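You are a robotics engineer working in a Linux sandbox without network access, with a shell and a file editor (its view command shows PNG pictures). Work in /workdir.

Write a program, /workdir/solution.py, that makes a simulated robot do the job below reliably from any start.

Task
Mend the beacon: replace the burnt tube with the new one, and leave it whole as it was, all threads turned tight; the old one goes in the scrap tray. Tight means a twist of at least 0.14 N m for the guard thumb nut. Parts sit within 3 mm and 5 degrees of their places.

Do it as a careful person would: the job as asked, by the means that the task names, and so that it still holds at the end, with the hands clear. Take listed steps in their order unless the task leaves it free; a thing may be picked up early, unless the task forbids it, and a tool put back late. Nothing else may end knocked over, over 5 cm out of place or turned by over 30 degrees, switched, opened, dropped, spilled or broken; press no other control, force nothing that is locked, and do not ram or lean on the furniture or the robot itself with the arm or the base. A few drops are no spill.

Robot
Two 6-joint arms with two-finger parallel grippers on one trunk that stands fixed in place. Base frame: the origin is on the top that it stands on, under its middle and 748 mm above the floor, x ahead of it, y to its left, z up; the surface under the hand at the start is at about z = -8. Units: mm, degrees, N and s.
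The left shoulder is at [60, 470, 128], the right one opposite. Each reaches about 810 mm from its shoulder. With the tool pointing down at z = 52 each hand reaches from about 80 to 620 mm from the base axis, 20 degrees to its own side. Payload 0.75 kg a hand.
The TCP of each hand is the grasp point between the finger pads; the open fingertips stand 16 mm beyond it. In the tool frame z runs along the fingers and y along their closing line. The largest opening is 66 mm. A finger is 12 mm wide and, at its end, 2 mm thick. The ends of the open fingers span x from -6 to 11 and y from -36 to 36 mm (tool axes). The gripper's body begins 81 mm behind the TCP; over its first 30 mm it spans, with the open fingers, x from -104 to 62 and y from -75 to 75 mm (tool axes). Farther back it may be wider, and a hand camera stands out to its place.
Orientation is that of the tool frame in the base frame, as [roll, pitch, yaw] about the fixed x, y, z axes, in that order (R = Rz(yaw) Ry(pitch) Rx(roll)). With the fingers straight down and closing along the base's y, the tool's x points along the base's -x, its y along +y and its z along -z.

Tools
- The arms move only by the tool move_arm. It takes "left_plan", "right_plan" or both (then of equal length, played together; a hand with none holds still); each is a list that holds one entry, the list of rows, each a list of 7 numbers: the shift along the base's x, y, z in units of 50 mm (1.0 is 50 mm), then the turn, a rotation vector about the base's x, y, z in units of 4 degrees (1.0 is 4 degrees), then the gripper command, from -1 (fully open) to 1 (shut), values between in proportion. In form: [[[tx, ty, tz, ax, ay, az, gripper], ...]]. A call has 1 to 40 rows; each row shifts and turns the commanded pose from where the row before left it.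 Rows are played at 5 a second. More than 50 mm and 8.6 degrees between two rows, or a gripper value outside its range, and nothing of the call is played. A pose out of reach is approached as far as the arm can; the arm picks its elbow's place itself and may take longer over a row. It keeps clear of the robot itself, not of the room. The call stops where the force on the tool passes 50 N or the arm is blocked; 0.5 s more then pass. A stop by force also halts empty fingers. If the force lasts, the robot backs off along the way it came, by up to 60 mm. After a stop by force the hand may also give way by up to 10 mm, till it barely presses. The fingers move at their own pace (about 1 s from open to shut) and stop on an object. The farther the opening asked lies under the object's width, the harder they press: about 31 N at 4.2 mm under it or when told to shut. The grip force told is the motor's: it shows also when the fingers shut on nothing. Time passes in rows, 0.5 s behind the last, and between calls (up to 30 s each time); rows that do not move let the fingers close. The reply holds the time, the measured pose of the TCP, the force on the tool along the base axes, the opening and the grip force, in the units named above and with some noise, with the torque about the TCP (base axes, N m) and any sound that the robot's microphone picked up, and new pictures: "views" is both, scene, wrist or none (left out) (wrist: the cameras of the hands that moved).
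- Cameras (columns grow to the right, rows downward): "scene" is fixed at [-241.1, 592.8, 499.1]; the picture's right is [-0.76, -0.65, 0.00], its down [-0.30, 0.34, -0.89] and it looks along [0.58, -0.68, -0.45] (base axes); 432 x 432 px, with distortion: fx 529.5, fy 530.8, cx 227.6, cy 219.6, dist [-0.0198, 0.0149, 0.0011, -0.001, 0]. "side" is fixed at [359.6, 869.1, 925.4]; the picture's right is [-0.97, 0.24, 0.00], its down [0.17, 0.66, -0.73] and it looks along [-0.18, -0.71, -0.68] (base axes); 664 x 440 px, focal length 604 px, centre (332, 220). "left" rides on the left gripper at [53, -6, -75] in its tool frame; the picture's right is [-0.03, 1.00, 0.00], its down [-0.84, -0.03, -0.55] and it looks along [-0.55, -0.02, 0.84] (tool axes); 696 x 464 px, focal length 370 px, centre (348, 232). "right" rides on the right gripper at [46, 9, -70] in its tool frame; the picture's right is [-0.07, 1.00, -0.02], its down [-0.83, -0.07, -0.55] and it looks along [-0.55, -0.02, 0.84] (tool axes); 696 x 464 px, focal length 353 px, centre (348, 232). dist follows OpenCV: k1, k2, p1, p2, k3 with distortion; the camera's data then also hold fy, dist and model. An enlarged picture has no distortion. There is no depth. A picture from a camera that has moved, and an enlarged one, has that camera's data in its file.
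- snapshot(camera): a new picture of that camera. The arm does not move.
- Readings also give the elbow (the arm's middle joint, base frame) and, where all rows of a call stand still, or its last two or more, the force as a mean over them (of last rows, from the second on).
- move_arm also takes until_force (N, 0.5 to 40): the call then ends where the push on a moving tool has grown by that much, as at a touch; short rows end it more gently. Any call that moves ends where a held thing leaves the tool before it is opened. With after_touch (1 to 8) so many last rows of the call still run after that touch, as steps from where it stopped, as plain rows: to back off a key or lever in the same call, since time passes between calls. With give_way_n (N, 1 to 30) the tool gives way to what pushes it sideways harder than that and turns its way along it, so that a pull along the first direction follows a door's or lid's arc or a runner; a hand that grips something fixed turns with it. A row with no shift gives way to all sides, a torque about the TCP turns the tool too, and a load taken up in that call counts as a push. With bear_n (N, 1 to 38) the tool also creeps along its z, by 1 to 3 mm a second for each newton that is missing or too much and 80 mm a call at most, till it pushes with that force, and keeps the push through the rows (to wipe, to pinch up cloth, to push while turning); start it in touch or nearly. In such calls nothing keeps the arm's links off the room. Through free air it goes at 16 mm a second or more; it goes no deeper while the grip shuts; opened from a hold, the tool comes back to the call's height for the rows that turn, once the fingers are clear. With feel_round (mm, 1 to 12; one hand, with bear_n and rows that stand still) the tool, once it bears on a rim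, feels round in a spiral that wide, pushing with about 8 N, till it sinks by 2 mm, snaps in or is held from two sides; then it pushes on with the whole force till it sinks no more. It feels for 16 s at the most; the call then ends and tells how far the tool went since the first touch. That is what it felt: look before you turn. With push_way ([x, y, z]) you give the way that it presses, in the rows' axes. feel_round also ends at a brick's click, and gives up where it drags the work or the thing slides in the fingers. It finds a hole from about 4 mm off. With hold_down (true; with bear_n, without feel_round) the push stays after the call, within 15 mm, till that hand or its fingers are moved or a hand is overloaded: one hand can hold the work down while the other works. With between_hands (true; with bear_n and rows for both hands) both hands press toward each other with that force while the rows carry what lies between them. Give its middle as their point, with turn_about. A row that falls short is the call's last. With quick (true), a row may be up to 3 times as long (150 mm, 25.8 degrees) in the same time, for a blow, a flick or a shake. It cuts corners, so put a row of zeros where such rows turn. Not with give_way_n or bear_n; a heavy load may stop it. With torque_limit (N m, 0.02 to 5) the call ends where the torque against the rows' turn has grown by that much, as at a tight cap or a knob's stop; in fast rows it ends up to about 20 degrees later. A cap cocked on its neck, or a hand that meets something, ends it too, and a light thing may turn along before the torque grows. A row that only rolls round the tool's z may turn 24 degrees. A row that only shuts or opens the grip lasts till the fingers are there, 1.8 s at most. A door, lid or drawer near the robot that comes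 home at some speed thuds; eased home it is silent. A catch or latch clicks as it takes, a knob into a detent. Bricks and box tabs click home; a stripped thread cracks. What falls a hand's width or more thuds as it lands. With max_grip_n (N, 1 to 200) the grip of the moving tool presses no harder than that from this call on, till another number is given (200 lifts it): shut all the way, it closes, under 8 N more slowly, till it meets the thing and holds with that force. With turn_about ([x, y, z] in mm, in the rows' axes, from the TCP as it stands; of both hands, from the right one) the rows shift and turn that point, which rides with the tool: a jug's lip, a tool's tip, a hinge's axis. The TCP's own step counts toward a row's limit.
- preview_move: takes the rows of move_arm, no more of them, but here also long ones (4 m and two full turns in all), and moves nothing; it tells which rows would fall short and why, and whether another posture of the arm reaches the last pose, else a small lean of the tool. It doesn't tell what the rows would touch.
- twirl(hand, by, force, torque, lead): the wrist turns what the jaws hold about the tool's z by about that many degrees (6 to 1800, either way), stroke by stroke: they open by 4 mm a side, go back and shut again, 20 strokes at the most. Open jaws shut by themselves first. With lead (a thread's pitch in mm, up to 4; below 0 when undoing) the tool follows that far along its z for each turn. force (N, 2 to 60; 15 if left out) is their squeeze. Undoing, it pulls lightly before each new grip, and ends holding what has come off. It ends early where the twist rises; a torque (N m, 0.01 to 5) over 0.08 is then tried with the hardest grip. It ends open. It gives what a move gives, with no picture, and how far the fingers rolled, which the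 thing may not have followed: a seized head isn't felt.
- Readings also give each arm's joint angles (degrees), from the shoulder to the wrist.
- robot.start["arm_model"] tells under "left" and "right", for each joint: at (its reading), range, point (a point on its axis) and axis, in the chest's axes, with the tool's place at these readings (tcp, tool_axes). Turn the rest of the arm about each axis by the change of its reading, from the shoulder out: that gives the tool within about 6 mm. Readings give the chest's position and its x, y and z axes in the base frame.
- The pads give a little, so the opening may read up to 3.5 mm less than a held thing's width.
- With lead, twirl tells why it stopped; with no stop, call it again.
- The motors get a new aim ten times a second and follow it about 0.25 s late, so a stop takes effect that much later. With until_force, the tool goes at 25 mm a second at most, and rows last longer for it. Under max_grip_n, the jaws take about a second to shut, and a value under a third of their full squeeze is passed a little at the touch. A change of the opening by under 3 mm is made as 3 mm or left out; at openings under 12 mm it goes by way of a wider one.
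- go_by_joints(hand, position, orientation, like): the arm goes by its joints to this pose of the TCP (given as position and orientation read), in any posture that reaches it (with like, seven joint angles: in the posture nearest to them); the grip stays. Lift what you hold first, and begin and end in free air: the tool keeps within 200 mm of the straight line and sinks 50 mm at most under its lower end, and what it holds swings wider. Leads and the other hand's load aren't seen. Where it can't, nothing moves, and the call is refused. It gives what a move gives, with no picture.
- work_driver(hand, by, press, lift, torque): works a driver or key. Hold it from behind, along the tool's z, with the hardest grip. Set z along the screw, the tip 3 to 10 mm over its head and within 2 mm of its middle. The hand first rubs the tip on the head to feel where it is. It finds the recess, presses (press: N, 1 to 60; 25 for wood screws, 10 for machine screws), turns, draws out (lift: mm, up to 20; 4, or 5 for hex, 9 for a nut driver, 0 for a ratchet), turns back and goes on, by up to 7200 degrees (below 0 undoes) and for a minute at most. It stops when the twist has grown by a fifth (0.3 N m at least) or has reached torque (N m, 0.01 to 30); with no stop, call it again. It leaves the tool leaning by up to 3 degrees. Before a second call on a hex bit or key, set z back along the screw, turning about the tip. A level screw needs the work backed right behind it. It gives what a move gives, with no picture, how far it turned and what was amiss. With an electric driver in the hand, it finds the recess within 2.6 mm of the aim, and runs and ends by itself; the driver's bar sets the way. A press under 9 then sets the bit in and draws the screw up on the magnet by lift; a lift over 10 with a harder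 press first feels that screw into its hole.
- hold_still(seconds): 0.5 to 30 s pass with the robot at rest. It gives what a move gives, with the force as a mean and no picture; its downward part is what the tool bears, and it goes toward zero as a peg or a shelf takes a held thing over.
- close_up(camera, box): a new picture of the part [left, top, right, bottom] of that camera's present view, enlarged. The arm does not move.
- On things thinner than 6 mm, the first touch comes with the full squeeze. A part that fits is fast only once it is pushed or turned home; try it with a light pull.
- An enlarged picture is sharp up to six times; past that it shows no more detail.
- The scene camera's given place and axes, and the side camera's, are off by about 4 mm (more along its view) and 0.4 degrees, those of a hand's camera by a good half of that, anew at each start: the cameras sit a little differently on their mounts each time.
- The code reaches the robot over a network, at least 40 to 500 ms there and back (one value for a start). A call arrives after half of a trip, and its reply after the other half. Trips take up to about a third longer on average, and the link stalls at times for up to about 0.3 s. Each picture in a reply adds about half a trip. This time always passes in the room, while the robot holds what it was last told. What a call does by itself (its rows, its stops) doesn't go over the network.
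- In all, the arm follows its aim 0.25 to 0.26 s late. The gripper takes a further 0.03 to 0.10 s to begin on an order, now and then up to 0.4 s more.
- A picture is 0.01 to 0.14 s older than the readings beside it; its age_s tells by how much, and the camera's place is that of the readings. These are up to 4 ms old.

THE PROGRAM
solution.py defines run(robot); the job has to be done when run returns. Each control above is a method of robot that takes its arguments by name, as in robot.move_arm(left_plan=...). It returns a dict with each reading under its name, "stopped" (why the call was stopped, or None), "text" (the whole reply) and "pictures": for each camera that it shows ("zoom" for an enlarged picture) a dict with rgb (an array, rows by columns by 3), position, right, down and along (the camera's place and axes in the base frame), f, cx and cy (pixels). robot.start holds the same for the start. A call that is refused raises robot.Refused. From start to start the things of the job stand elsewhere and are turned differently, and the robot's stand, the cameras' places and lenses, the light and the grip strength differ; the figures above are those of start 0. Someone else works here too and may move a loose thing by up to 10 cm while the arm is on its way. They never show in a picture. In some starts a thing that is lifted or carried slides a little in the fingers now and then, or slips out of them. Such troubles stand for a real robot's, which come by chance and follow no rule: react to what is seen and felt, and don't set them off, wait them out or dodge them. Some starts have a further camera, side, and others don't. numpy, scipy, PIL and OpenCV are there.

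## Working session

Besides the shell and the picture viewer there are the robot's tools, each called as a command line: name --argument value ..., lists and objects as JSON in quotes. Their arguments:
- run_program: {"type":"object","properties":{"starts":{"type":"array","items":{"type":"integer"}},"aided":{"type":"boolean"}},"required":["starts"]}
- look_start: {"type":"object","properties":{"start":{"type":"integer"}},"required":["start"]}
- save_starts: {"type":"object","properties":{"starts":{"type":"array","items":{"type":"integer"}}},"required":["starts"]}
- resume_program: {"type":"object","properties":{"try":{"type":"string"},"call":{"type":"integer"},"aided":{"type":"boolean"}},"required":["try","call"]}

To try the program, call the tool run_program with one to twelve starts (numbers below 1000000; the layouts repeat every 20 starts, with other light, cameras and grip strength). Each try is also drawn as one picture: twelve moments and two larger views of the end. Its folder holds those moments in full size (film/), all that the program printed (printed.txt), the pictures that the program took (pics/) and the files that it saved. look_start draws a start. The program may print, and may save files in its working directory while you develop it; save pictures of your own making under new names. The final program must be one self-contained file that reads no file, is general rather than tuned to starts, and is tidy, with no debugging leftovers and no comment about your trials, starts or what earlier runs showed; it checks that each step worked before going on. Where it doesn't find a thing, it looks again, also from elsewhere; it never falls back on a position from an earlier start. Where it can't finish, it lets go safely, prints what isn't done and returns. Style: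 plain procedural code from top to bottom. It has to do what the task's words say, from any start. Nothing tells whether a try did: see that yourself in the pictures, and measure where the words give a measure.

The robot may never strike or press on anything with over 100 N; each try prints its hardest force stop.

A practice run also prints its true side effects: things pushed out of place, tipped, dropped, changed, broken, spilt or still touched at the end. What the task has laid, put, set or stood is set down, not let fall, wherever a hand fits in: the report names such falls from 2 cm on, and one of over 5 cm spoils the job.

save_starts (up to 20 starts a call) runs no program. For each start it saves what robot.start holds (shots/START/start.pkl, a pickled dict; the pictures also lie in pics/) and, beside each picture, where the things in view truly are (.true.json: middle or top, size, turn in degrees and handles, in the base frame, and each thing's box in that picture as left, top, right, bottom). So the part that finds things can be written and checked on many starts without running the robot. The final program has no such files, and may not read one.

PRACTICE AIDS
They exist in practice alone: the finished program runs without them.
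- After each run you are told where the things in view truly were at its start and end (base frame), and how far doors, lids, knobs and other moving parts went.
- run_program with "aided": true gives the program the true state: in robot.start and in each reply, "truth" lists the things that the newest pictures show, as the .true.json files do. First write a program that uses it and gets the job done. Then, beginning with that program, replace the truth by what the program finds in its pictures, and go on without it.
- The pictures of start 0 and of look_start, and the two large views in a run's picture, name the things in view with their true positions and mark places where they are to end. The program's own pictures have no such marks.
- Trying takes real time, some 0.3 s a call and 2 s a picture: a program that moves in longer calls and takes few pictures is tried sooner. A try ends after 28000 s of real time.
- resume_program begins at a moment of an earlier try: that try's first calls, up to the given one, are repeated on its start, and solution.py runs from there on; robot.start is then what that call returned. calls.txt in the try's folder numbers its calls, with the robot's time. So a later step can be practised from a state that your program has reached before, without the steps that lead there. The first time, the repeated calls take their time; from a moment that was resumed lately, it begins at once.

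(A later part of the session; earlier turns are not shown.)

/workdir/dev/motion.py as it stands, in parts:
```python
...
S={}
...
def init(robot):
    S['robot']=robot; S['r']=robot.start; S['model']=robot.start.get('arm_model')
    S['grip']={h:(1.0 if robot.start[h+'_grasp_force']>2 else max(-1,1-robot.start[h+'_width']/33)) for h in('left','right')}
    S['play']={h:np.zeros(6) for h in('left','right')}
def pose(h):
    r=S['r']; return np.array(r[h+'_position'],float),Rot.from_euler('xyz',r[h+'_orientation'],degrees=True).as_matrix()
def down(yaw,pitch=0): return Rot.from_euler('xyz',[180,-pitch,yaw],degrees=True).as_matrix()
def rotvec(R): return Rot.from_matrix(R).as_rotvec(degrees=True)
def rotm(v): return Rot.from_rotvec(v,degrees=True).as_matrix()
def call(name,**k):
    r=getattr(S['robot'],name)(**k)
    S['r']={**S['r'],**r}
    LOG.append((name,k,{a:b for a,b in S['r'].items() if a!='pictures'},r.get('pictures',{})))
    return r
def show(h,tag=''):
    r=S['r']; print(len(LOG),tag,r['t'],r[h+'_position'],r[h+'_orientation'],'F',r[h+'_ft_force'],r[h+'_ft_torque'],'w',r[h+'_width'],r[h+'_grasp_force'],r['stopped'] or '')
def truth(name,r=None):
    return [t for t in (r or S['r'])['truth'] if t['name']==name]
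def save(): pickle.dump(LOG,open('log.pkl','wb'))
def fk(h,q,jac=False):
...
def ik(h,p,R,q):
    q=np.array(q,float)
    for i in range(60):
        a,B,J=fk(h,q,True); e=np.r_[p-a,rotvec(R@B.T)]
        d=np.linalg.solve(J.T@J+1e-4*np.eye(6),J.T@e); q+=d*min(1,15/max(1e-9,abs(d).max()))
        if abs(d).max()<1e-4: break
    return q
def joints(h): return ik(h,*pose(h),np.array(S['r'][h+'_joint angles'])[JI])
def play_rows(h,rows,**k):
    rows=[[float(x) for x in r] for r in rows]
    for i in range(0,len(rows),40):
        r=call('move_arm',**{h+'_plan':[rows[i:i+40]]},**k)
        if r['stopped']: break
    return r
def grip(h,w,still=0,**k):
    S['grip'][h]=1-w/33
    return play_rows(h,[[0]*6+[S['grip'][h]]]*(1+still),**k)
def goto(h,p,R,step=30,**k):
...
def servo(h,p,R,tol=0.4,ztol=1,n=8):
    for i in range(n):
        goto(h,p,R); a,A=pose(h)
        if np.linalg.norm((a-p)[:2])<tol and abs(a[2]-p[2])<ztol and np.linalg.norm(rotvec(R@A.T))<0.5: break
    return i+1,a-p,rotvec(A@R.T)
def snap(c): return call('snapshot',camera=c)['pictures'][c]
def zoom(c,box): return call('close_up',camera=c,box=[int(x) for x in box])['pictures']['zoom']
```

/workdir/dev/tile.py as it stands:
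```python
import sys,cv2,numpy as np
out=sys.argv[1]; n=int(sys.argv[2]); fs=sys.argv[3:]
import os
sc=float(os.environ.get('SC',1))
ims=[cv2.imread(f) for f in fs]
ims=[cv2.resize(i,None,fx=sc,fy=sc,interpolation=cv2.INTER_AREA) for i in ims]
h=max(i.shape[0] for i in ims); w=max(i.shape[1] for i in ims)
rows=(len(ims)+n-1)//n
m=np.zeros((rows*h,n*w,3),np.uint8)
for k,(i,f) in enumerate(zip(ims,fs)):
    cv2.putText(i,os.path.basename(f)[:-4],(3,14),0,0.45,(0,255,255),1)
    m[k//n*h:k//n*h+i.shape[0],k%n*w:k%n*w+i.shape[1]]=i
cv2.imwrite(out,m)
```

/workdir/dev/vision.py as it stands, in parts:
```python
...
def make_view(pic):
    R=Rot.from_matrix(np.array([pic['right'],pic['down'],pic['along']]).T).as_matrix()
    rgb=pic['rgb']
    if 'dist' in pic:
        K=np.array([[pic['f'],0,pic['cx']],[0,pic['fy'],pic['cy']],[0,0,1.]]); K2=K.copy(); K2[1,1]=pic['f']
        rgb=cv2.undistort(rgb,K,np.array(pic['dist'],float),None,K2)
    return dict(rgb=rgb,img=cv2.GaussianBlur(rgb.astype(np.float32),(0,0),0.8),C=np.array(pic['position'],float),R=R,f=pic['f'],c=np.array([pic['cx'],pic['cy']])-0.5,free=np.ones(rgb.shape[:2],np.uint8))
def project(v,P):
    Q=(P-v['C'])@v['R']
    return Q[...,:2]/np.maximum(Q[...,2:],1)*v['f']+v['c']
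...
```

View /workdir/dev/t.png

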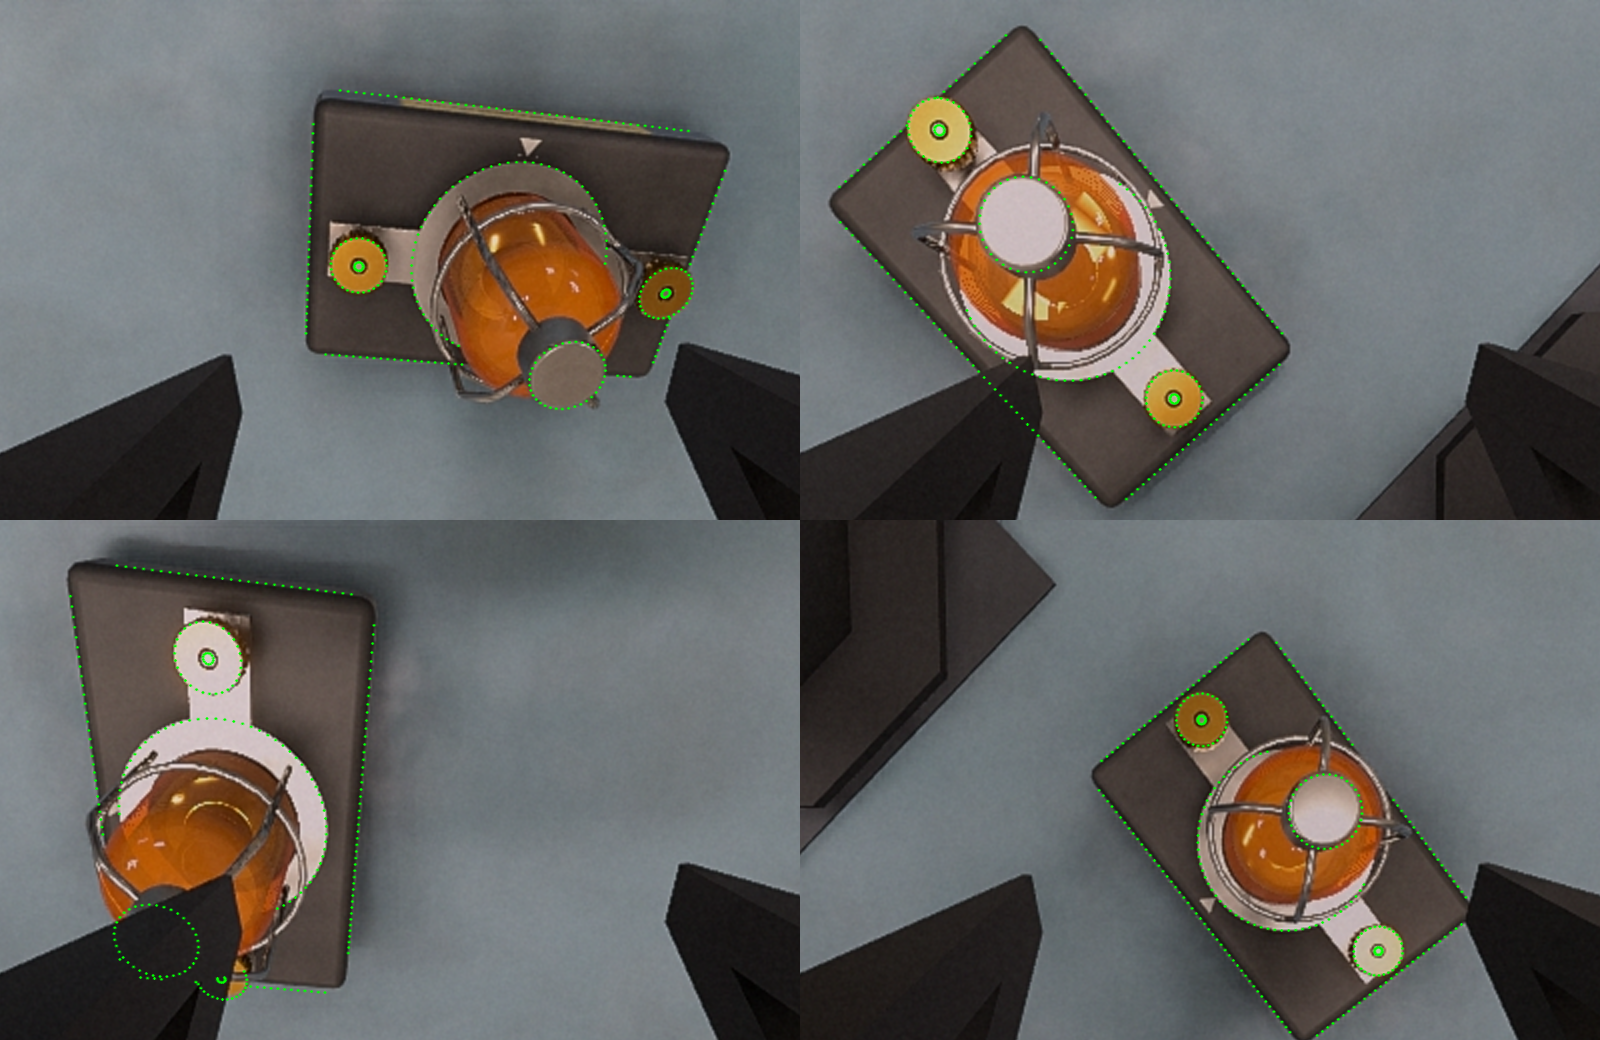

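```bash
cd /workdir; python3 dev/sfm.py 16 008 | head -8; cat > dev/kin.py <<'E'
import sys
exec(open('dev/motion.py').read()); exec(open('dev/vision.py').read())
from scipy.optimize import least_squares
np.set_printoptions(precision=2)
for st in (2,16):
    d=pickle.load(open(f'shots/{st}/start.pkl','rb')); S['model']=d['arm_model']; h='left'
    out,W,G=pickle.load(open(f'dev/sfm{st}.pkl','rb'))
    b=[t for t in W[0]['r']['truth'] if t['name']=='beacon base'][0]; c=np.array(b['centre'])+[0,0,25]
    def res(x,pr=False):
        r=[]
        for q,C0,R0,C,R,p,T in out:
            s2=np.sin(np.radians(q[1]+11.3)); s3=np.sin(np.radians(q[1]+q[2])); s5=np.sin(np.radians(q[1]+q[2]+q[4]))
            qq=q+x[:6]+[0,x[16]*s2+x[17]*s3,x[18]*s3,x[20]*np.sin(np.radians(q[3])),x[19]*s5,0]
            p1,T1=fk(h,qq); Rc=T1@T.T@R0@rotm(x[9:12]); Cc=p1+T1@(T.T@(C0-p)+x[6:9])
            e=R.T@(c-C)*(1+x[15]/100)-Rc.T@(c+x[12:15]-Cc)
            r.append(np.r_[R@e,rotvec(rotm([0,0,x[21]])@R@Rc.T)])
            if pr: print(q.round(0),r[-1])
        return np.r_[np.ravel(r)/.3,x/np.r_[[3]*6,[2.5]*3,[.25]*3,[PB]*3,1,[SG]*5,.4]]
    for PB,SG in ((.5,1e-3),(20,1e-3),(20,2)):
        x=least_squares(res,np.zeros(22),loss='soft_l1').x; r=res(x)[:-22].reshape(-1,6)*.3
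        print(st,PB,SG,x,'\n   med',np.median(abs(r),0)*1.48)
    if st==16: res(x,True)
E
python3 dev/kin.py
```

```text
{'L': 79.24, 'W': 50.26, 'H': 27.91, 'r': 2.98, 'rn': 10.21, 'zn': 23.24, 'rk': 11.33, 'zk': 96.9, 'rg': 38.74, 'zg': 8.38, 'rs': 1.66, 'zs': 22.97, 'wt': 9.0, 'lt': 71.5, 'zn2': 22.84}
0.92 [74.  12.5 76.2 -0.1 90.9 74. ] rot [ 1.8  1.  -0.2] tcp [ 2.1  8.2 -0.8]
0.90 [ 45.4  -4.7 105.9  29.1  81.8  85.2] rot [ 0.3  1.7 -0.9] tcp [-1.1  4.3  1.4]
0.86 [ 60.4  19.2  68.    0.2  92.7 150.1] rot [ 0.8  1.6 -0.2] tcp [0.7 5.8 0.5]
0.95 [51.  -1.2 95.8 22.8 87.7 93.5] rot [ 0.5  1.8 -0.9] tcp [-0.2  5.8  1. ]
0.91 [73.4 13.1 78.7 -0.1 88.7 73.4] rot [ 1.6  1.1 -0.2] tcp [ 1.5  8.5 -0.6]
0.93 [ 64.   13.8  78.9  -1.4 100.6  18.2] rot [ 1.   1.6 -0.1] tcp [3.3 9.1 1.1]
0.91 [ 55.    6.7  87.6  -0.1  85.9 -35.1] rot [ 0.7  1.7 -0.1] tcp [ 3.6  7.  -1. ]
2 0.5 0.001 [-0.93 -0.01 -0.04 -0.36  1.56  1.47  0.49 -3.06  1.96 -0.33 -0.08 -0.06 -0.38  0.96  0.16  0.29 -0.    0.    0.    0.    0.    1.23] 
   med [0.21 0.22 0.37 0.2  0.2  0.07]
2 20 0.001 [ 0.32 -0.1   0.   -0.36  1.59  1.49  0.48 -3.    1.72 -0.33 -0.1  -0.07 -6.32 -0.7   0.83  0.19  0.    0.    0.    0.    0.    0.  ] 
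   med [0.2  0.22 0.39 0.19 0.19 0.07]
2 20 2 [ 0.32 -1.04 -0.55 -0.35  1.53  1.48  0.37 -3.02  2.14 -0.32 -0.09 -0.06 -6.46 -0.27  0.36  0.06  0.14  0.87  0.7   0.08 -0.11  0.  ] 
   med [0.18 0.23 0.36 0.18 0.2  0.08]
16 0.5 0.001 [-1.23 -0.21  0.06  0.82  1.83 -0.16  1.5   1.24  2.28 -0.13  0.12  0.07 -0.4   1.64 -0.19 -0.01 -0.   -0.   -0.   -0.    0.    1.23] 
   med [0.19 0.07 0.3  0.2  0.26 0.04]
16 20 0.001 [-0.01 -0.21  0.18  0.82  1.74 -0.17  1.51  1.28  2.38 -0.14  0.11  0.06 -8.1  -1.4  -0.89 -0.02 -0.   -0.   -0.   -0.    0.    0.02] 
   med [0.2  0.09 0.3  0.22 0.24 0.04]
16 20 2 [-0.01  1.39  0.87  0.83  1.73 -0.17  1.62  1.29  1.02 -0.17  0.11  0.06 -8.06 -1.7   0.4   0.01 -0.05 -1.54 -0.72 -0.22  0.28  0.02] 
   med [0.2  0.09 0.27 0.22 0.2  0.04]
[74. 13. 76. -0. 91. 74.] [-0.33 -0.01 -0.05  0.25 -0.07 -0.01]
[ 45.  -5. 106.  29.  82.  85.] [-0.02  0.02  0.12 -0.14 -0.04 -0.05]
[ 60.  19.  68.   0.  93. 150.] [-0.11  0.15 -0.63 -0.43 -0.07  0.01]
[51. -1. 96. 23. 88. 94.] [-0.16 -0.07  0.17 -0.23  0.12 -0.04]
[73. 13. 79. -0. 89. 73.] [ 0.29  0.06 -0.06  0.11 -0.06 -0.05]
[ 64.  14.  79.  -1. 101.  18.] [-0.12  0.05 -0.05 -0.16  0.22  0.01]
[ 55.   7.  88.  -0.  86. -35.] [ 0.03  0.1  -0.06 -0.04  0.16  0.  ]
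[ 85.  17.  72. -22. 110. -54.] [-0.36  0.19 -0.22 -0.29  0.92  0.06]
[  62.    8.   87.    0.   85. -108.] [ 0.1   0.06  0.17 -0.15  0.2   0.03]
[ 61.  16.  70.  -2. 101. -74.] [ 0.26 -0.2   0.18 -0.27  0.15  0.05]
[ 62.  -3.  90.   0.  93. -28.] [-0.05  0.27  0.82 -0.4   0.15  0.05]
[55. 12. 84.  6. 97. 10.] [ 0.    0.23  0.58 -0.48  0.37 -0.03]
[70. -6. 98.  0. 88. 70.] [ 0.27 -0.07 -0.4   0.15  0.39 -0.04]
[60. 13. 75. 16. 94. 61.] [-0.04  0.02  0.08 -0.07  0.12 -0.07]
[ 76.   3.  84.  -0.  92. 121.] [-0.15  0.02  0.    0.07 -0.07 -0.02]
[ 54.  20.  63.   9.  97. 145.] [ 0.19 -0.05  0.2   0.36  0.17  0.05]
[ 77.   1.  86.   0.  92. 121.] [-0.2   0.05  0.19 -0.03 -0.1  -0.02]
[ 63.  20.  69.   7. 107.  62.] [ 0.09 -0.32  0.02 -0.02  0.09 -0.01]
[73. -0. 90.  0. 90. 28.] [ 0.19 -0.08 -0.78  0.23  0.17  0.02]
[ 53.  17.  69.   2. 103. -37.] [-0.26 -0.16  0.22  0.03  0.19 -0.01]
[ 59.  15.  78.   0.  87. -75.] [ 0.06 -0.03 -0.26 -0.04  0.2  -0.02]
[ 71.  -5.  98. -11.  74. -99.] [ 0.03  0.03 -0.07 -0.06  0.07  0.02]
[ 57.  14.  69.  -0.  97. -78.] [-0.16 -0.05  0.03 -0.15 -0.04  0.12]
[ 71.  23.  66.  -0. 112. -19.] [ 0.14  0.01 -0.28  0.    0.18 -0.01]
[62. -6. 95. -0. 91. 17.] [ 0.12 -0.26 -0.64  0.15  0.11 -0.03]
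[67.  6. 87.  3. 93. 67.] [ 0.08  0.02  0.21 -0.09  0.01 -0.03]
```

```bash
cd /workdir
cat > dev/ex16.py <<'E'
OFF=np.array([-0.01,-0.21,0.18,0.82,1.74,-0.17]); SH=np.array([-8.1,-1.4,-0.9]); h='left'; s=156/160
BP=np.array([218,113,-3+34*s])+SH; BY=-48
def B(x,y,z): return BP+rotm([0,0,BY])@np.array([x,y,z])*s
def rd(p,R): return fk(h,ik(h,np.array(p,float),R,joints(h))-OFF)
def tpose(): return fk(h,joints(h)+OFF)
def go(p,R,**k): return goto(h,*rd(p,R),**k)
def sv(p,R,**k): return servo(h,*rd(p,R),**k)
def descend(p,R,step=5,**k):
    p=np.array(p,float)
    for i in range(30):
        z=tpose()[0][2]
        if z<p[2]+.7: break
        r=go([p[0],p[1],max(p[2],z-step)],R,**k)
        if r['stopped']: break
    print('desc',tpose()[0]-p,r['stopped'])
def tr(*names):
    r=call('snapshot',camera='scene')
    for t in r['truth']:
        if not names or any(n in t['name'] for n in names): print('   ',t['name'],t.get('centre'),t['size'],t['yaw'],t.get('tilt'),t.get('foot_top_z'))
def extra(r): print('   >',[l for l in r['text'].split('\n') if not l.startswith(('left_','right_','chest','t:','left joints','right joints'))])
def rollrows(a,g,n=3,dz=0):
    z=pose(h)[1][:,2]
    return [[0,0,dz/n/50,*(z*a/n/4),g]]*n
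E
cat dev/motion.py dev/ex16.py > solution.py; cat >> solution.py <<'E'
def run(robot):
    init(robot)
    goto('right',[250,-300,300],down(180))
    R=down(BY+180)
    grip(h,32)
    go(B(-60,0,150),R); sv(B(-60,0,60),R,n=3); snap(h)
    descend(B(-60,0,27),R); snap(h); zoom('scene',[90,200,230,340])
    play_rows(h,rollrows(30,S['grip'][h],2)); show(h); zoom('scene',[90,200,230,340]); snap(h)
    op=1-29/33
    for i in range(3):
        grip(h,0); show(h,'shut')
        r=play_rows(h,rollrows(-60,1)); show(h,'turn'); extra(r)
        grip(h,29)
        r=play_rows(h,rollrows(60,op)); show(h,'back'); tr('nut','base')
    for i in range(3):
        rows=([[0]*6+[1]]+rollrows(-60,1)+[[0]*6+[op]]+rollrows(60,op))*5
        r=play_rows(h,rows); show(h,'5 strokes'); extra(r); tr('nut','base')
    snap(h)
    save()
E
```

```text
(no output)
```

run_program --starts '[16]' --aided true

```text
start 16: the program ran to its end; ended at 75 s after 38 calls; force stops 0; side effects: beacon guard is still touched; beacon nut was turned back after it was tightened; picture: runs/009_start16/film.png
truly, at the start (base frame, mm): beacon base middle [218.0, 113.0, 24.0], turned -48.0 degrees; new tube middle [128.0, 241.0, 12.0], turned -72.0 degrees; amber dome middle [218.0, 113.0, 67.0], turned -48.0 degrees; wire guard middle [218.0, 113.0, 80.0], turned -48.0 degrees; guard thumb nut middle [179.0, 156.0, 45.0], turned -37.0 degrees; guard thumb nut middle [258.0, 70.0, 46.0], turned 98.0 degrees; scrap top [345.0, -169.0, 1.0], turned -81.0 degrees; leaflet middle [470.0, 123.0, 132.0], turned -76.0 degrees; scrap tray middle [345.0, -169.0, 14.0], turned -81.0 degrees; spare tube holder middle [234.0, 424.0, 6.0], turned -100.0 degrees; fuse bin middle [336.0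, 659.0, 63.0], turned -128.0 degrees
truly, at the end (base frame, mm): beacon base middle [234.0, 110.0, 24.0], turned -16.0 degrees; new tube middle [128.0, 241.0, 12.0], turned -72.0 degrees; amber dome middle [233.0, 109.0, 67.0], turned -18.0 degrees; wire guard middle [235.0, 109.0, 80.0], turned -16.0 degrees; guard thumb nut middle [178.0, 127.0, 46.0], turned -155.0 degrees; guard thumb nut middle [290.0, 94.0, 46.0], turned 130.0 degrees; scrap top [345.0, -169.0, 1.0], turned -81.0 degrees; spare tube holder middle [234.0, 424.0, 6.0], turned -100.0 degrees; leaflet middle [470.0, 123.0, 132.0], turned -76.0 degrees; scrap tray middle [345.0, -169.0, 14.0], turned -81.0 degrees
] F [-4.0, 5.1, 8.0] [-0.64, -0.6, 0.42] w 28.4 0.1 
    beacon base [219.0, 112.0, 24.0] [156.0, 99.0, 55.0] -48.0 0 [-3.0, 52.0]
    guard thumb nut [181.0, 155.0, 45.0] [20.0, 20.0, 13.0] 21.0 0 [39.0, 52.0]
    guard thumb nut [258.0, 68.0, 46.0] [20.0, 20.0, 13.0] 98.0 0 [39.0, 52.0]
22 shut 22.0 [175.0, 154.2, 51.9] [179.3, 0.2, 102.8] F [-2.8, 5.0, 3.5] [-0.17, 0.07, 0.3] w 22.7 33.2 
23 turn 23.3 [172.0, 152.8, 51.3] [179.0, 1.3, 160.4] F [-2.0, 2.9, 1.6] [-0.19, 0.08, -0.53] w 20.2 33.4 
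   > []
25 back 25.7 [175.9, 156.9, 51.0] [178.8, -0.9, 103.7] F [-3.3, 9.3, 8.9] [-0.75, -0.59, 0.48] w 29.2 0.1 
    beacon base [236.0, 117.0, 24.0] [156.0, 99.0, 55.0] -22.0 0 [-3.0, 52.0]
    guard thumb nut [182.0, 139.0, 45.0] [20.0, 20.0, 13.0] 48.0 0 [39.0, 52.0]
    guard thumb nut [290.0, 96.0, 46.0] [20.0, 20.0, 13.0] 124.0 0 [39.0, 52.0]
27 shut 27.2 [175.5, 157.2, 49.4] [179.2, -1.1, 102.5] F [-0.9, 4.5, 0.3] [0.08, -0.05, 0.04] w 0.0 24.8 
28 turn 28.5 [176.4, 156.6, 49.5] [177.5, 0.8, 161.8] F [0.0, 5.8, -0.3] [-0.07, 0.03, -0.06] w 0.0 24.4 
   > []
30 back 31.0 [174.9, 155.8, 49.9] [179.1, -2.0, 102.7] F [-2.0, 4.2, -0.4] [-0.04, -0.07, -0.01] w 29.2 0.0 
    beacon base [234.0, 111.0, 24.0] [156.0, 99.0, 55.0] -17.0 0 [-3.0, 52.0]
    guard thumb nut [178.0, 128.0, 45.0] [20.0, 20.0, 13.0] 64.0 0 [39.0, 52.0]
    guard thumb nut [290.0, 94.0, 46.0] [20.0, 20.0, 13.0] 129.0 0 [39.0, 52.0]
32 5 strokes 45.6 [175.9, 153.6, 50.1] [179.0, -2.0, 103.1] F [-0.3, -0.3, 0.9] [0.06, 0.05, 0.12] w 29.2 0.2 
   > []
    beacon base [234.0, 111.0, 24.0] [156.0, 99.0, 55.0] -17.0 0 [-3.0, 52.0]
    guard thumb nut [178.0, 128.0, 46.0] [20.0, 20.0, 13.0] 123.0 0 [39.0, 52.0]
    guard thumb nut [290.0, 94.0, 46.0] [20.0, 20.0, 13.0] 129.0 0 [39.0, 52.0]
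34 5 strokes 60.1 [174.2, 153.3, 49.9] [179.1, -2.1, 102.6] F [-0.2, 0.4, 0.0] [-0.03, -0.06, 0.05] w 29.2 0.1 
   > []
    beacon base [234.0, 110.0, 24.0] [156.0, 99.0, 55.0] -16.0 0 [-3.0, 52.0]
    guard thumb nut [178.0, 127.0, 46.0] [20.0, 20.0, 13.0] 164.0 0 [39.0, 52.0]
    guard thumb nut [290.0, 94.0, 46.0] [20.0, 20.0, 13.0] 130.0 0 [39.0, 52.0]
36 5 strokes 74.6 [174.5, 153.2, 49.8] [179.2, -2.1, 102.4] F [-1.4, 0.6, -0.3] [-0.01, -0.01, 0.06] w 29.2 0.1 
   > []
    beacon base [234.0, 110.0, 24.0] [156.0, 99.0, 55.0] -16.0 0 [-3.0, 52.0]
    guard thumb nut [178.0, 127.0, 46.0] [20.0, 20.0, 13.0] -155.0 0 [39.0, 52.0]
    guard thumb nut [290.0, 94.0, 46.0] [20.0, 20.0, 13.0] 130.0 0 [39.0, 52.0]
```

```bash
cd /workdir; head -8 runs/009_start16/printed.txt; ls runs/009_start16/pics | grep png | tr '\n' ' '; python3 dev/tile.py dev/t.png 2 $(ls runs/009_start16/pics/*{left,zoom}.png | sort | sed -n '3,6p')
```

```text
desc [-0.3  0.9 -1.3] None
14  14.9 [175.0, 153.8, 53.1] [179.5, 0.7, 103.5] F [-4.2, 7.2, 9.3] [-0.72, -0.59, 0.47] w 31.7 0.0 
17 shut 16.7 [175.7, 153.7, 53.1] [179.3, 0.7, 102.7] F [-1.9, 4.3, 7.1] [-0.16, -0.03, 0.13] w 18.0 32.9 
18 turn 17.9 [172.1, 150.7, 53.2] [-179.6, 1.4, 161.3] F [-2.0, 1.5, 4.2] [-0.05, 0.08, -0.1] w 17.6 33.0 
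   > []
20 back 20.7 [174.7, 154.2, 52.0] [179.3, 0.3, 103.2] F [-4.0, 5.1, 8.0] [-0.64, -0.6, 0.42] w 28.4 0.1 
    beacon base [219.0, 112.0, 24.0] [156.0, 99.0, 55.0] -48.0 0 [-3.0, 52.0]
    guard thumb nut [181.0, 155.0, 45.0] [20.0, 20.0, 13.0] 21.0 0 [39.0, 52.0]
000_left.png 000_right.png 000_scene.png 000_side.png 006_left.png 014_left.png 015_zoom.png 017_zoom.png 018_left.png 024_scene.png 029_scene.png 035_scene.png 038_scene.png 041_scene.png 044_scene.png 045_left.png 
```

View /workdir/dev/t.png

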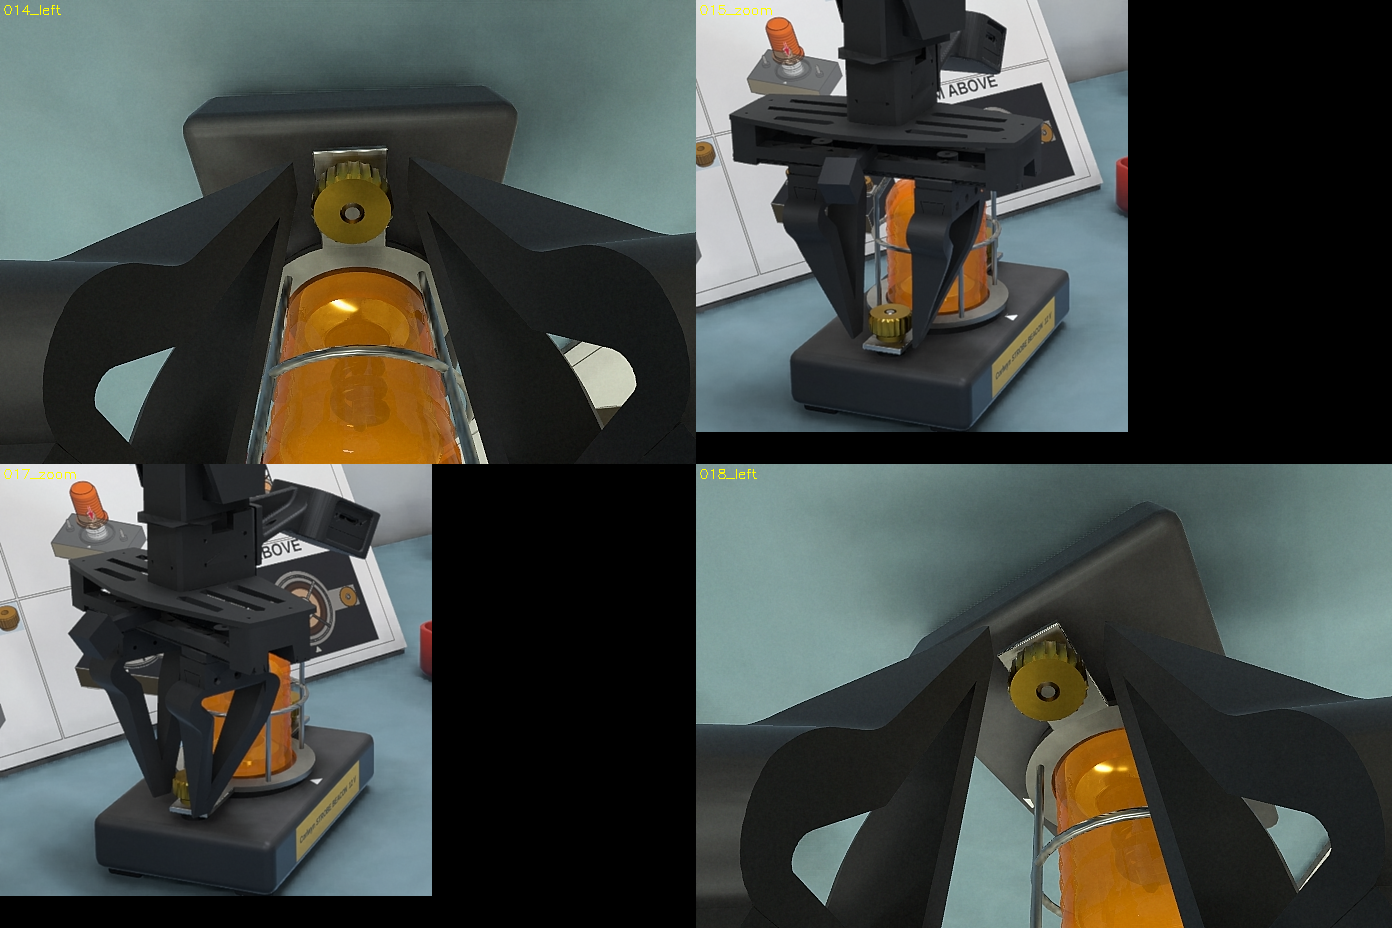

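```bash
cd /workdir; cat dev/motion.py dev/vision.py dev/ex16.py > solution.py; cat >> solution.py <<'E'
def run(robot):
    init(robot)
    goto('right',[250,-300,300],down(180))
    v=make_view(robot.start['pictures']['scene'])
    p=np.array([170,170,270.]); d=v['C']-p; a=np.degrees(np.arctan2(d[1],d[0]))
    grip(h,30)
    for yaw in (a,a-90,a-180):
        sv(p,down(yaw),n=4); u=project(v,p+[8,0,50]); zoom('scene',[u[0]-70,u[1]-70,u[0]+70,u[1]+70])
    snap(h); zoom(h,[270,120,444,236])
    grip(h,66); snap(h); zoom(h,[180,130,330,230]);zoom(h,[400,120,550,220])
    u=project(v,B(0,0,35)+[8,0,0]); zoom('scene',[u[0]-62,u[1]-62,u[0]+62,u[1]+62])
    save()
E
```

```text
(no output)
```

run_program --starts '[16]' --aided true

```text
start 16: the program ran to its end; ended at 24 s after 24 calls; force stops 0; side effects: none; picture: runs/010_start16/film.png
truly, at the start (base frame, mm): beacon base middle [218.0, 113.0, 24.0], turned -48.0 degrees; new tube middle [128.0, 241.0, 12.0], turned -72.0 degrees; amber dome middle [218.0, 113.0, 67.0], turned -48.0 degrees; wire guard middle [218.0, 113.0, 80.0], turned -48.0 degrees; guard thumb nut middle [179.0, 156.0, 45.0], turned -37.0 degrees; guard thumb nut middle [258.0, 70.0, 46.0], turned 98.0 degrees; scrap top [345.0, -169.0, 1.0], turned -81.0 degrees; leaflet middle [470.0, 123.0, 132.0], turned -76.0 degrees; scrap tray middle [345.0, -169.0, 14.0], turned -81.0 degrees; spare tube holder middle [234.0, 424.0, 6.0], turned -100.0 degrees; fuse bin middle [336.0, 659.0, 63.0], turned -128.0 degrees
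truly, at the end (base frame, mm): beacon base middle [218.0, 113.0, 24.0], turned -48.0 degrees; new tube middle [128.0, 241.0, 12.0], turned -72.0 degrees; amber dome middle [218.0, 113.0, 67.0], turned -48.0 degrees; wire guard middle [218.0, 113.0, 80.0], turned -48.0 degrees; guard thumb nut middle [179.0, 156.0, 45.0], turned -37.0 degrees; guard thumb nut middle [258.0, 70.0, 46.0], turned 98.0 degrees; scrap top [345.0, -169.0, 1.0], turned -81.0 degrees; leaflet middle [470.0, 123.0, 132.0], turned -76.0 degrees; scrap tray middle [345.0, -169.0, 14.0], turned -81.0 degrees; spare tube holder middle [234.0, 424.0, 6.0], turned -100.0 degrees
```

```bash
cd /workdir; cat > dev/rect.py <<'E'
def rect(v,o,ex,ey,xr,yr,k=5,grid=10):
    xs=np.arange(xr[0],xr[1],1/k); ys=np.arange(yr[0],yr[1],np.sign(yr[1]-yr[0])/k)
    P=o+xs[None,:,None]*ex+ys[:,None,None]*ey
    im=cv2.remap(v['rgb'],project(v,P).astype(np.float32),None,cv2.INTER_CUBIC)[:,:,::-1].copy(); g=im.copy()
    for x in range(-300,300,grid):
        if xr[0]<=x<xr[1]: i=int((x-xr[0])*k); g[:,i]=(0,255,0) if x else (0,0,255); cv2.putText(g,str(x),(i+1,10),0,.35,(0,255,255))
    for y in range(-300,300,grid):
        i=int((y-yr[0])*np.sign(yr[1]-yr[0])*k)
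        if 0<=i<len(g): g[i]=(0,255,0) if y else (0,0,255); cv2.putText(g,str(y),(1,i-1),0,.35,(0,255,255))
    return cv2.addWeighted(im,.5,g,.5,0)
E
cat > dev/a.py <<'E'
for f in 'motion vision ex16 rect'.split(): exec(open(f'dev/{f}.py').read())
S['model']=pickle.load(open('shots/16/start.pkl','rb'))['arm_model']
L=[l for l in pickle.load(open('runs/010_start16/log.pkl','rb')) if l[3]]
ims=[]
for l,ax in zip(L[:2],(1,0)):
    S['r']=l[2]; p,R=tpose(); v=make_view(l[3]['zoom']); v['rgb']=(255*(v['rgb']/255)**.6).astype(np.uint8)
    ims.append(rect(v,p-SH,R[:,ax],R[:,2],(-85,85),(-115,30),k=5))
cv2.imwrite('dev/t.png',np.hstack(ims))
E
python3 dev/a.py
```

```text
(no output)
```

View /workdir/dev/t.png

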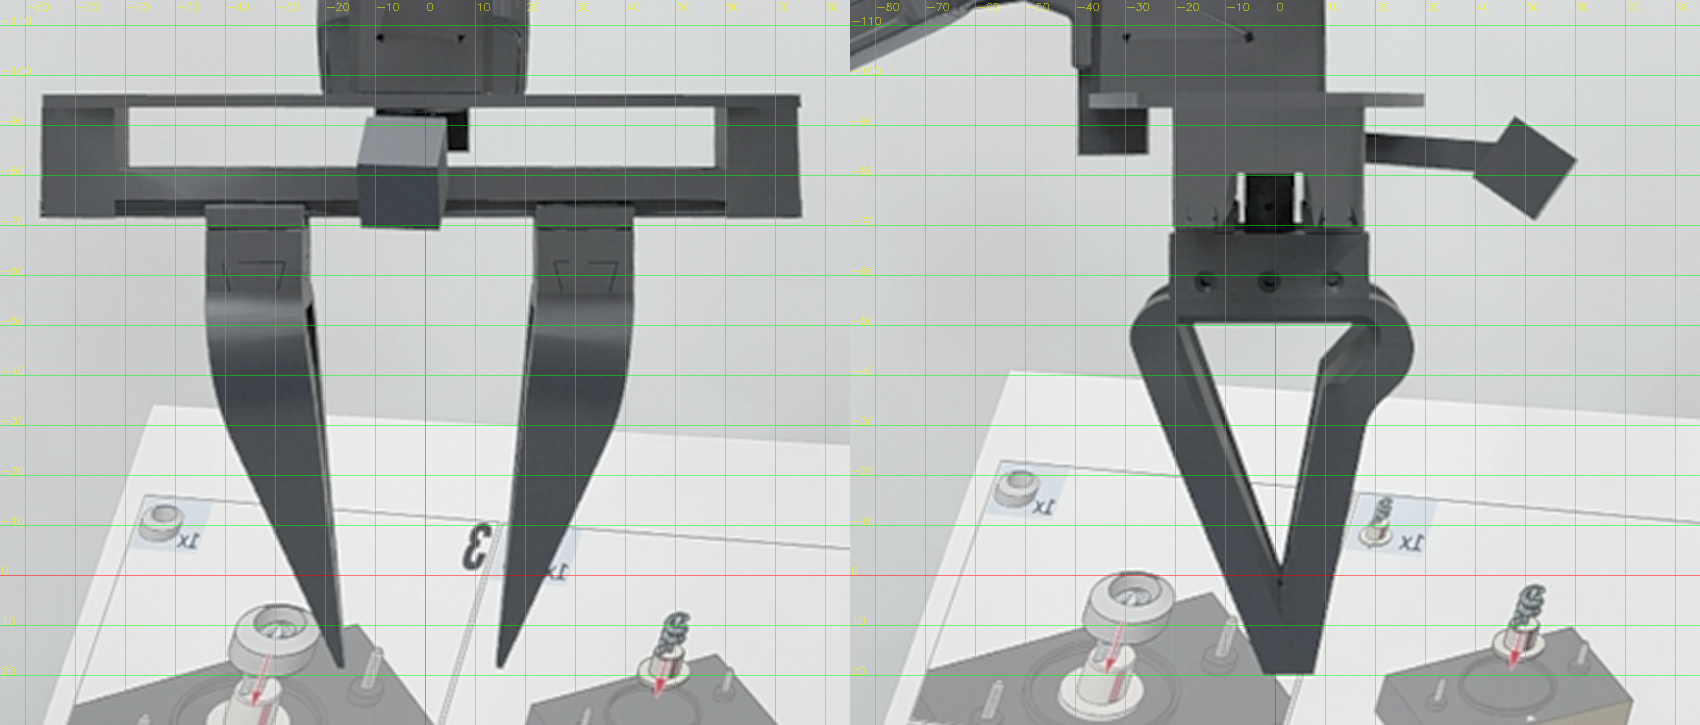

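```bash
cd /workdir
cat dev/motion.py dev/ex16.py > solution.py; cat >> solution.py <<'E'
def run(robot):
    init(robot)
    goto('right',[250,-300,300],down(180))
    R=down(BY+180,-4); print(R)
    tip=R@[2,0,16]
    grip(h,29)
    go(B(-60,0,150),R); sv(B(-60,0,40)-tip,R,n=3)
    descend(B(-60,0,14.5)-tip,R); snap(h)
    play_rows(h,rollrows(20,S['grip'][h],1)); show(h)
    op=1-27/33
    for i in range(2):
        grip(h,0); show(h,'shut')
        r=play_rows(h,rollrows(-40,1,2)); show(h,'turn')
        grip(h,27)
        r=play_rows(h,rollrows(40,op,2)); show(h,'back'); tr('nut','base')
    for i in range(4):
        rows=([[0]*6+[1]]+rollrows(-40,1,2)+[[0]*6+[op]]+rollrows(40,op,2))*6
        r=play_rows(h,rows); show(h,'6 strokes'); tr('nut','base')
    snap(h)
    save()
E
```

```text
(no output)
```

run_program --starts '[16]' --aided true

```text
start 16: the program ran to its end; ended at 75 s after 32 calls; force stops 0; side effects: the hand isn't clear of beacon nut; beacon nut was turned back after it was tightened; picture: runs/011_start16/film.png
truly, at the start (base frame, mm): beacon base middle [218.0, 113.0, 24.0], turned -48.0 degrees; new tube middle [128.0, 241.0, 12.0], turned -72.0 degrees; amber dome middle [218.0, 113.0, 67.0], turned -48.0 degrees; wire guard middle [218.0, 113.0, 80.0], turned -48.0 degrees; guard thumb nut middle [179.0, 156.0, 45.0], turned -37.0 degrees; guard thumb nut middle [258.0, 70.0, 46.0], turned 98.0 degrees; scrap top [345.0, -169.0, 1.0], turned -81.0 degrees; leaflet middle [470.0, 123.0, 132.0], turned -76.0 degrees; scrap tray middle [345.0, -169.0, 14.0], turned -81.0 degrees; spare tube holder middle [234.0, 424.0, 6.0], turned -100.0 degrees; fuse bin middle [336.0, 659.0, 63.0], turned -128.0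 degrees
truly, at the end (base frame, mm): beacon base middle [217.0, 114.0, 24.0], turned -48.0 degrees; new tube middle [128.0, 241.0, 12.0], turned -72.0 degrees; amber dome middle [219.0, 115.0, 67.0], turned -48.0 degrees; wire guard middle [218.0, 114.0, 80.0], turned -48.0 degrees; guard thumb nut middle [178.0, 157.0, 47.0], turned -68.0 degrees; guard thumb nut middle [257.0, 71.0, 46.0], turned 98.0 degrees; scrap top [345.0, -169.0, 1.0], turned -81.0 degrees; spare tube holder middle [234.0, 424.0, 6.0], turned -100.0 degrees; leaflet middle [470.0, 123.0, 132.0], turned -76.0 degrees; scrap tray middle [345.0, -169.0, 14.0], turned -81.0 degrees
5 [175.2, 148.9, 57.4] [178.5, 5.5, 112.1] F [0.6, -1.7, 2.8] [0.09, -0.05, 0.05] w 18.4 33.0 
15 turn 17.6 [175.4, 149.5, 57.4] [-178.1, 5.3, 150.8] F [0.0, -1.3, 2.6] [0.26, -0.23, -0.13] w 18.0 32.4 
17 back 19.7 [173.6, 149.5, 57.2] [178.7, 5.2, 112.2] F [-1.4, 1.4, 1.8] [-0.04, 0.03, 0.05] w 27.0 0.1 
    beacon base [218.0, 113.0, 24.0] [156.0, 99.0, 55.0] -48.0 0 [-3.0, 52.0]
    guard thumb nut [179.0, 156.0, 45.0] [20.0, 20.0, 13.0] -3.0 0 [39.0, 52.0]
    guard thumb nut [258.0, 70.0, 46.0] [20.0, 20.0, 13.0] 98.0 0 [39.0, 52.0]
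19 shut 21.0 [174.5, 149.6, 57.3] [178.6, 5.2, 111.9] F [-0.4, -0.6, 2.1] [0.12, -0.05, 0.12] w 18.0 33.0 
20 turn 22.3 [174.7, 149.7, 57.3] [-178.0, 5.0, 151.4] F [-0.8, 1.3, 2.8] [-0.02, 0.02, -0.06] w 18.0 32.7 
22 back 24.5 [173.6, 151.1, 56.0] [178.7, 4.6, 112.4] F [-2.0, 2.0, 1.3] [-0.02, -0.04, 0.07] w 27.0 0.1 
    beacon base [218.0, 113.0, 24.0] [156.0, 99.0, 55.0] -47.0 0 [-3.0, 52.0]
    guard thumb nut [178.0, 156.0, 45.0] [20.0, 20.0, 13.0] 39.0 0 [39.0, 52.0]
    guard thumb nut [257.0, 70.0, 46.0] [20.0, 20.0, 13.0] 99.0 0 [39.0, 52.0]
24 6 strokes 36.4 [173.4, 150.0, 55.6] [178.7, 4.8, 112.1] F [-0.8, -0.6, 0.3] [-0.02, -0.02, 0.04] w 27.4 0.1 
    beacon base [218.0, 113.0, 24.0] [156.0, 99.0, 55.0] -48.0 0 [-3.0, 52.0]
    guard thumb nut [179.0, 156.0, 46.0] [20.0, 20.0, 13.0] 175.0 0 [39.0, 52.0]
    guard thumb nut [257.0, 70.0, 46.0] [20.0, 20.0, 13.0] 98.0 0 [39.0, 52.0]
26 6 strokes 49.1 [173.3, 150.1, 55.5] [178.8, 4.7, 112.1] F [-0.5, -0.6, 0.9] [-0.02, -0.03, 0.05] w 27.0 0.0 
    beacon base [218.0, 113.0, 24.0] [156.0, 99.0, 55.0] -48.0 0 [-3.0, 52.0]
    guard thumb nut [179.0, 157.0, 46.0] [20.0, 20.0, 13.0] -11.0 0 [40.0, 53.0]
    guard thumb nut [257.0, 70.0, 46.0] [20.0, 20.0, 13.0] 98.0 0 [39.0, 52.0]
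28 6 strokes 61.7 [174.5, 150.8, 55.2] [178.5, 4.6, 112.4] F [-0.2, 0.0, 0.8] [0.0, -0.03, 0.02] w 27.0 0.1 
    beacon base [218.0, 114.0, 24.0] [156.0, 99.0, 55.0] -48.0 0 [-3.0, 52.0]
    guard thumb nut [179.0, 158.0, 47.0] [20.0, 20.0, 13.0] 146.0 0 [40.0, 53.0]
    guard thumb nut [257.0, 71.0, 46.0] [20.0, 20.0, 13.0] 98.0 0 [39.0, 52.0]
30 6 strokes 74.0 [174.9, 151.2, 55.2] [178.4, 4.6, 112.4] F [-1.3, 0.6, -0.2] [-0.02, -0.02, 0.05] w 27.0 0.2 
    beacon base [217.0, 114.0, 24.0] [156.0, 99.0, 55.0] -48.0 0 [-3.0, 52.0]
    guard thumb nut [178.0, 157.0, 47.0] [20.0, 20.0, 13.0] -68.0 0 [40.0, 54.0]
    guard thumb nut [257.0, 71.0, 46.0] [20.0, 20.0, 13.0] 98.0 0 [39.0, 52.0]
```

```bash
cd /workdir; cat dev/motion.py dev/ex16.py > solution.py; cat >> solution.py <<'E'
def run(robot):
    print(list(robot.start))
    init(robot)
    op=1-27/33
    for i in range(14):
        rows=([[0]*6+[1]]+rollrows(-40,1,2)+[[0]*6+[1]]+[[0]*6+[op]]+rollrows(40,op,2))*5
        r=play_rows(h,rows); show(h,'5 strokes'); 
        t=max(truth('guard thumb nut',call('snapshot',camera='scene')),key=lambda t:t['centre'][1]); print(t['centre'],t['yaw'],t['tilt'],t['foot_top_z'],[l for l in r['text'].split('\n') if not l.startswith(('left','right','chest','t:'))])
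    snap(h)
    save()
E
```

```text
(no output)
```

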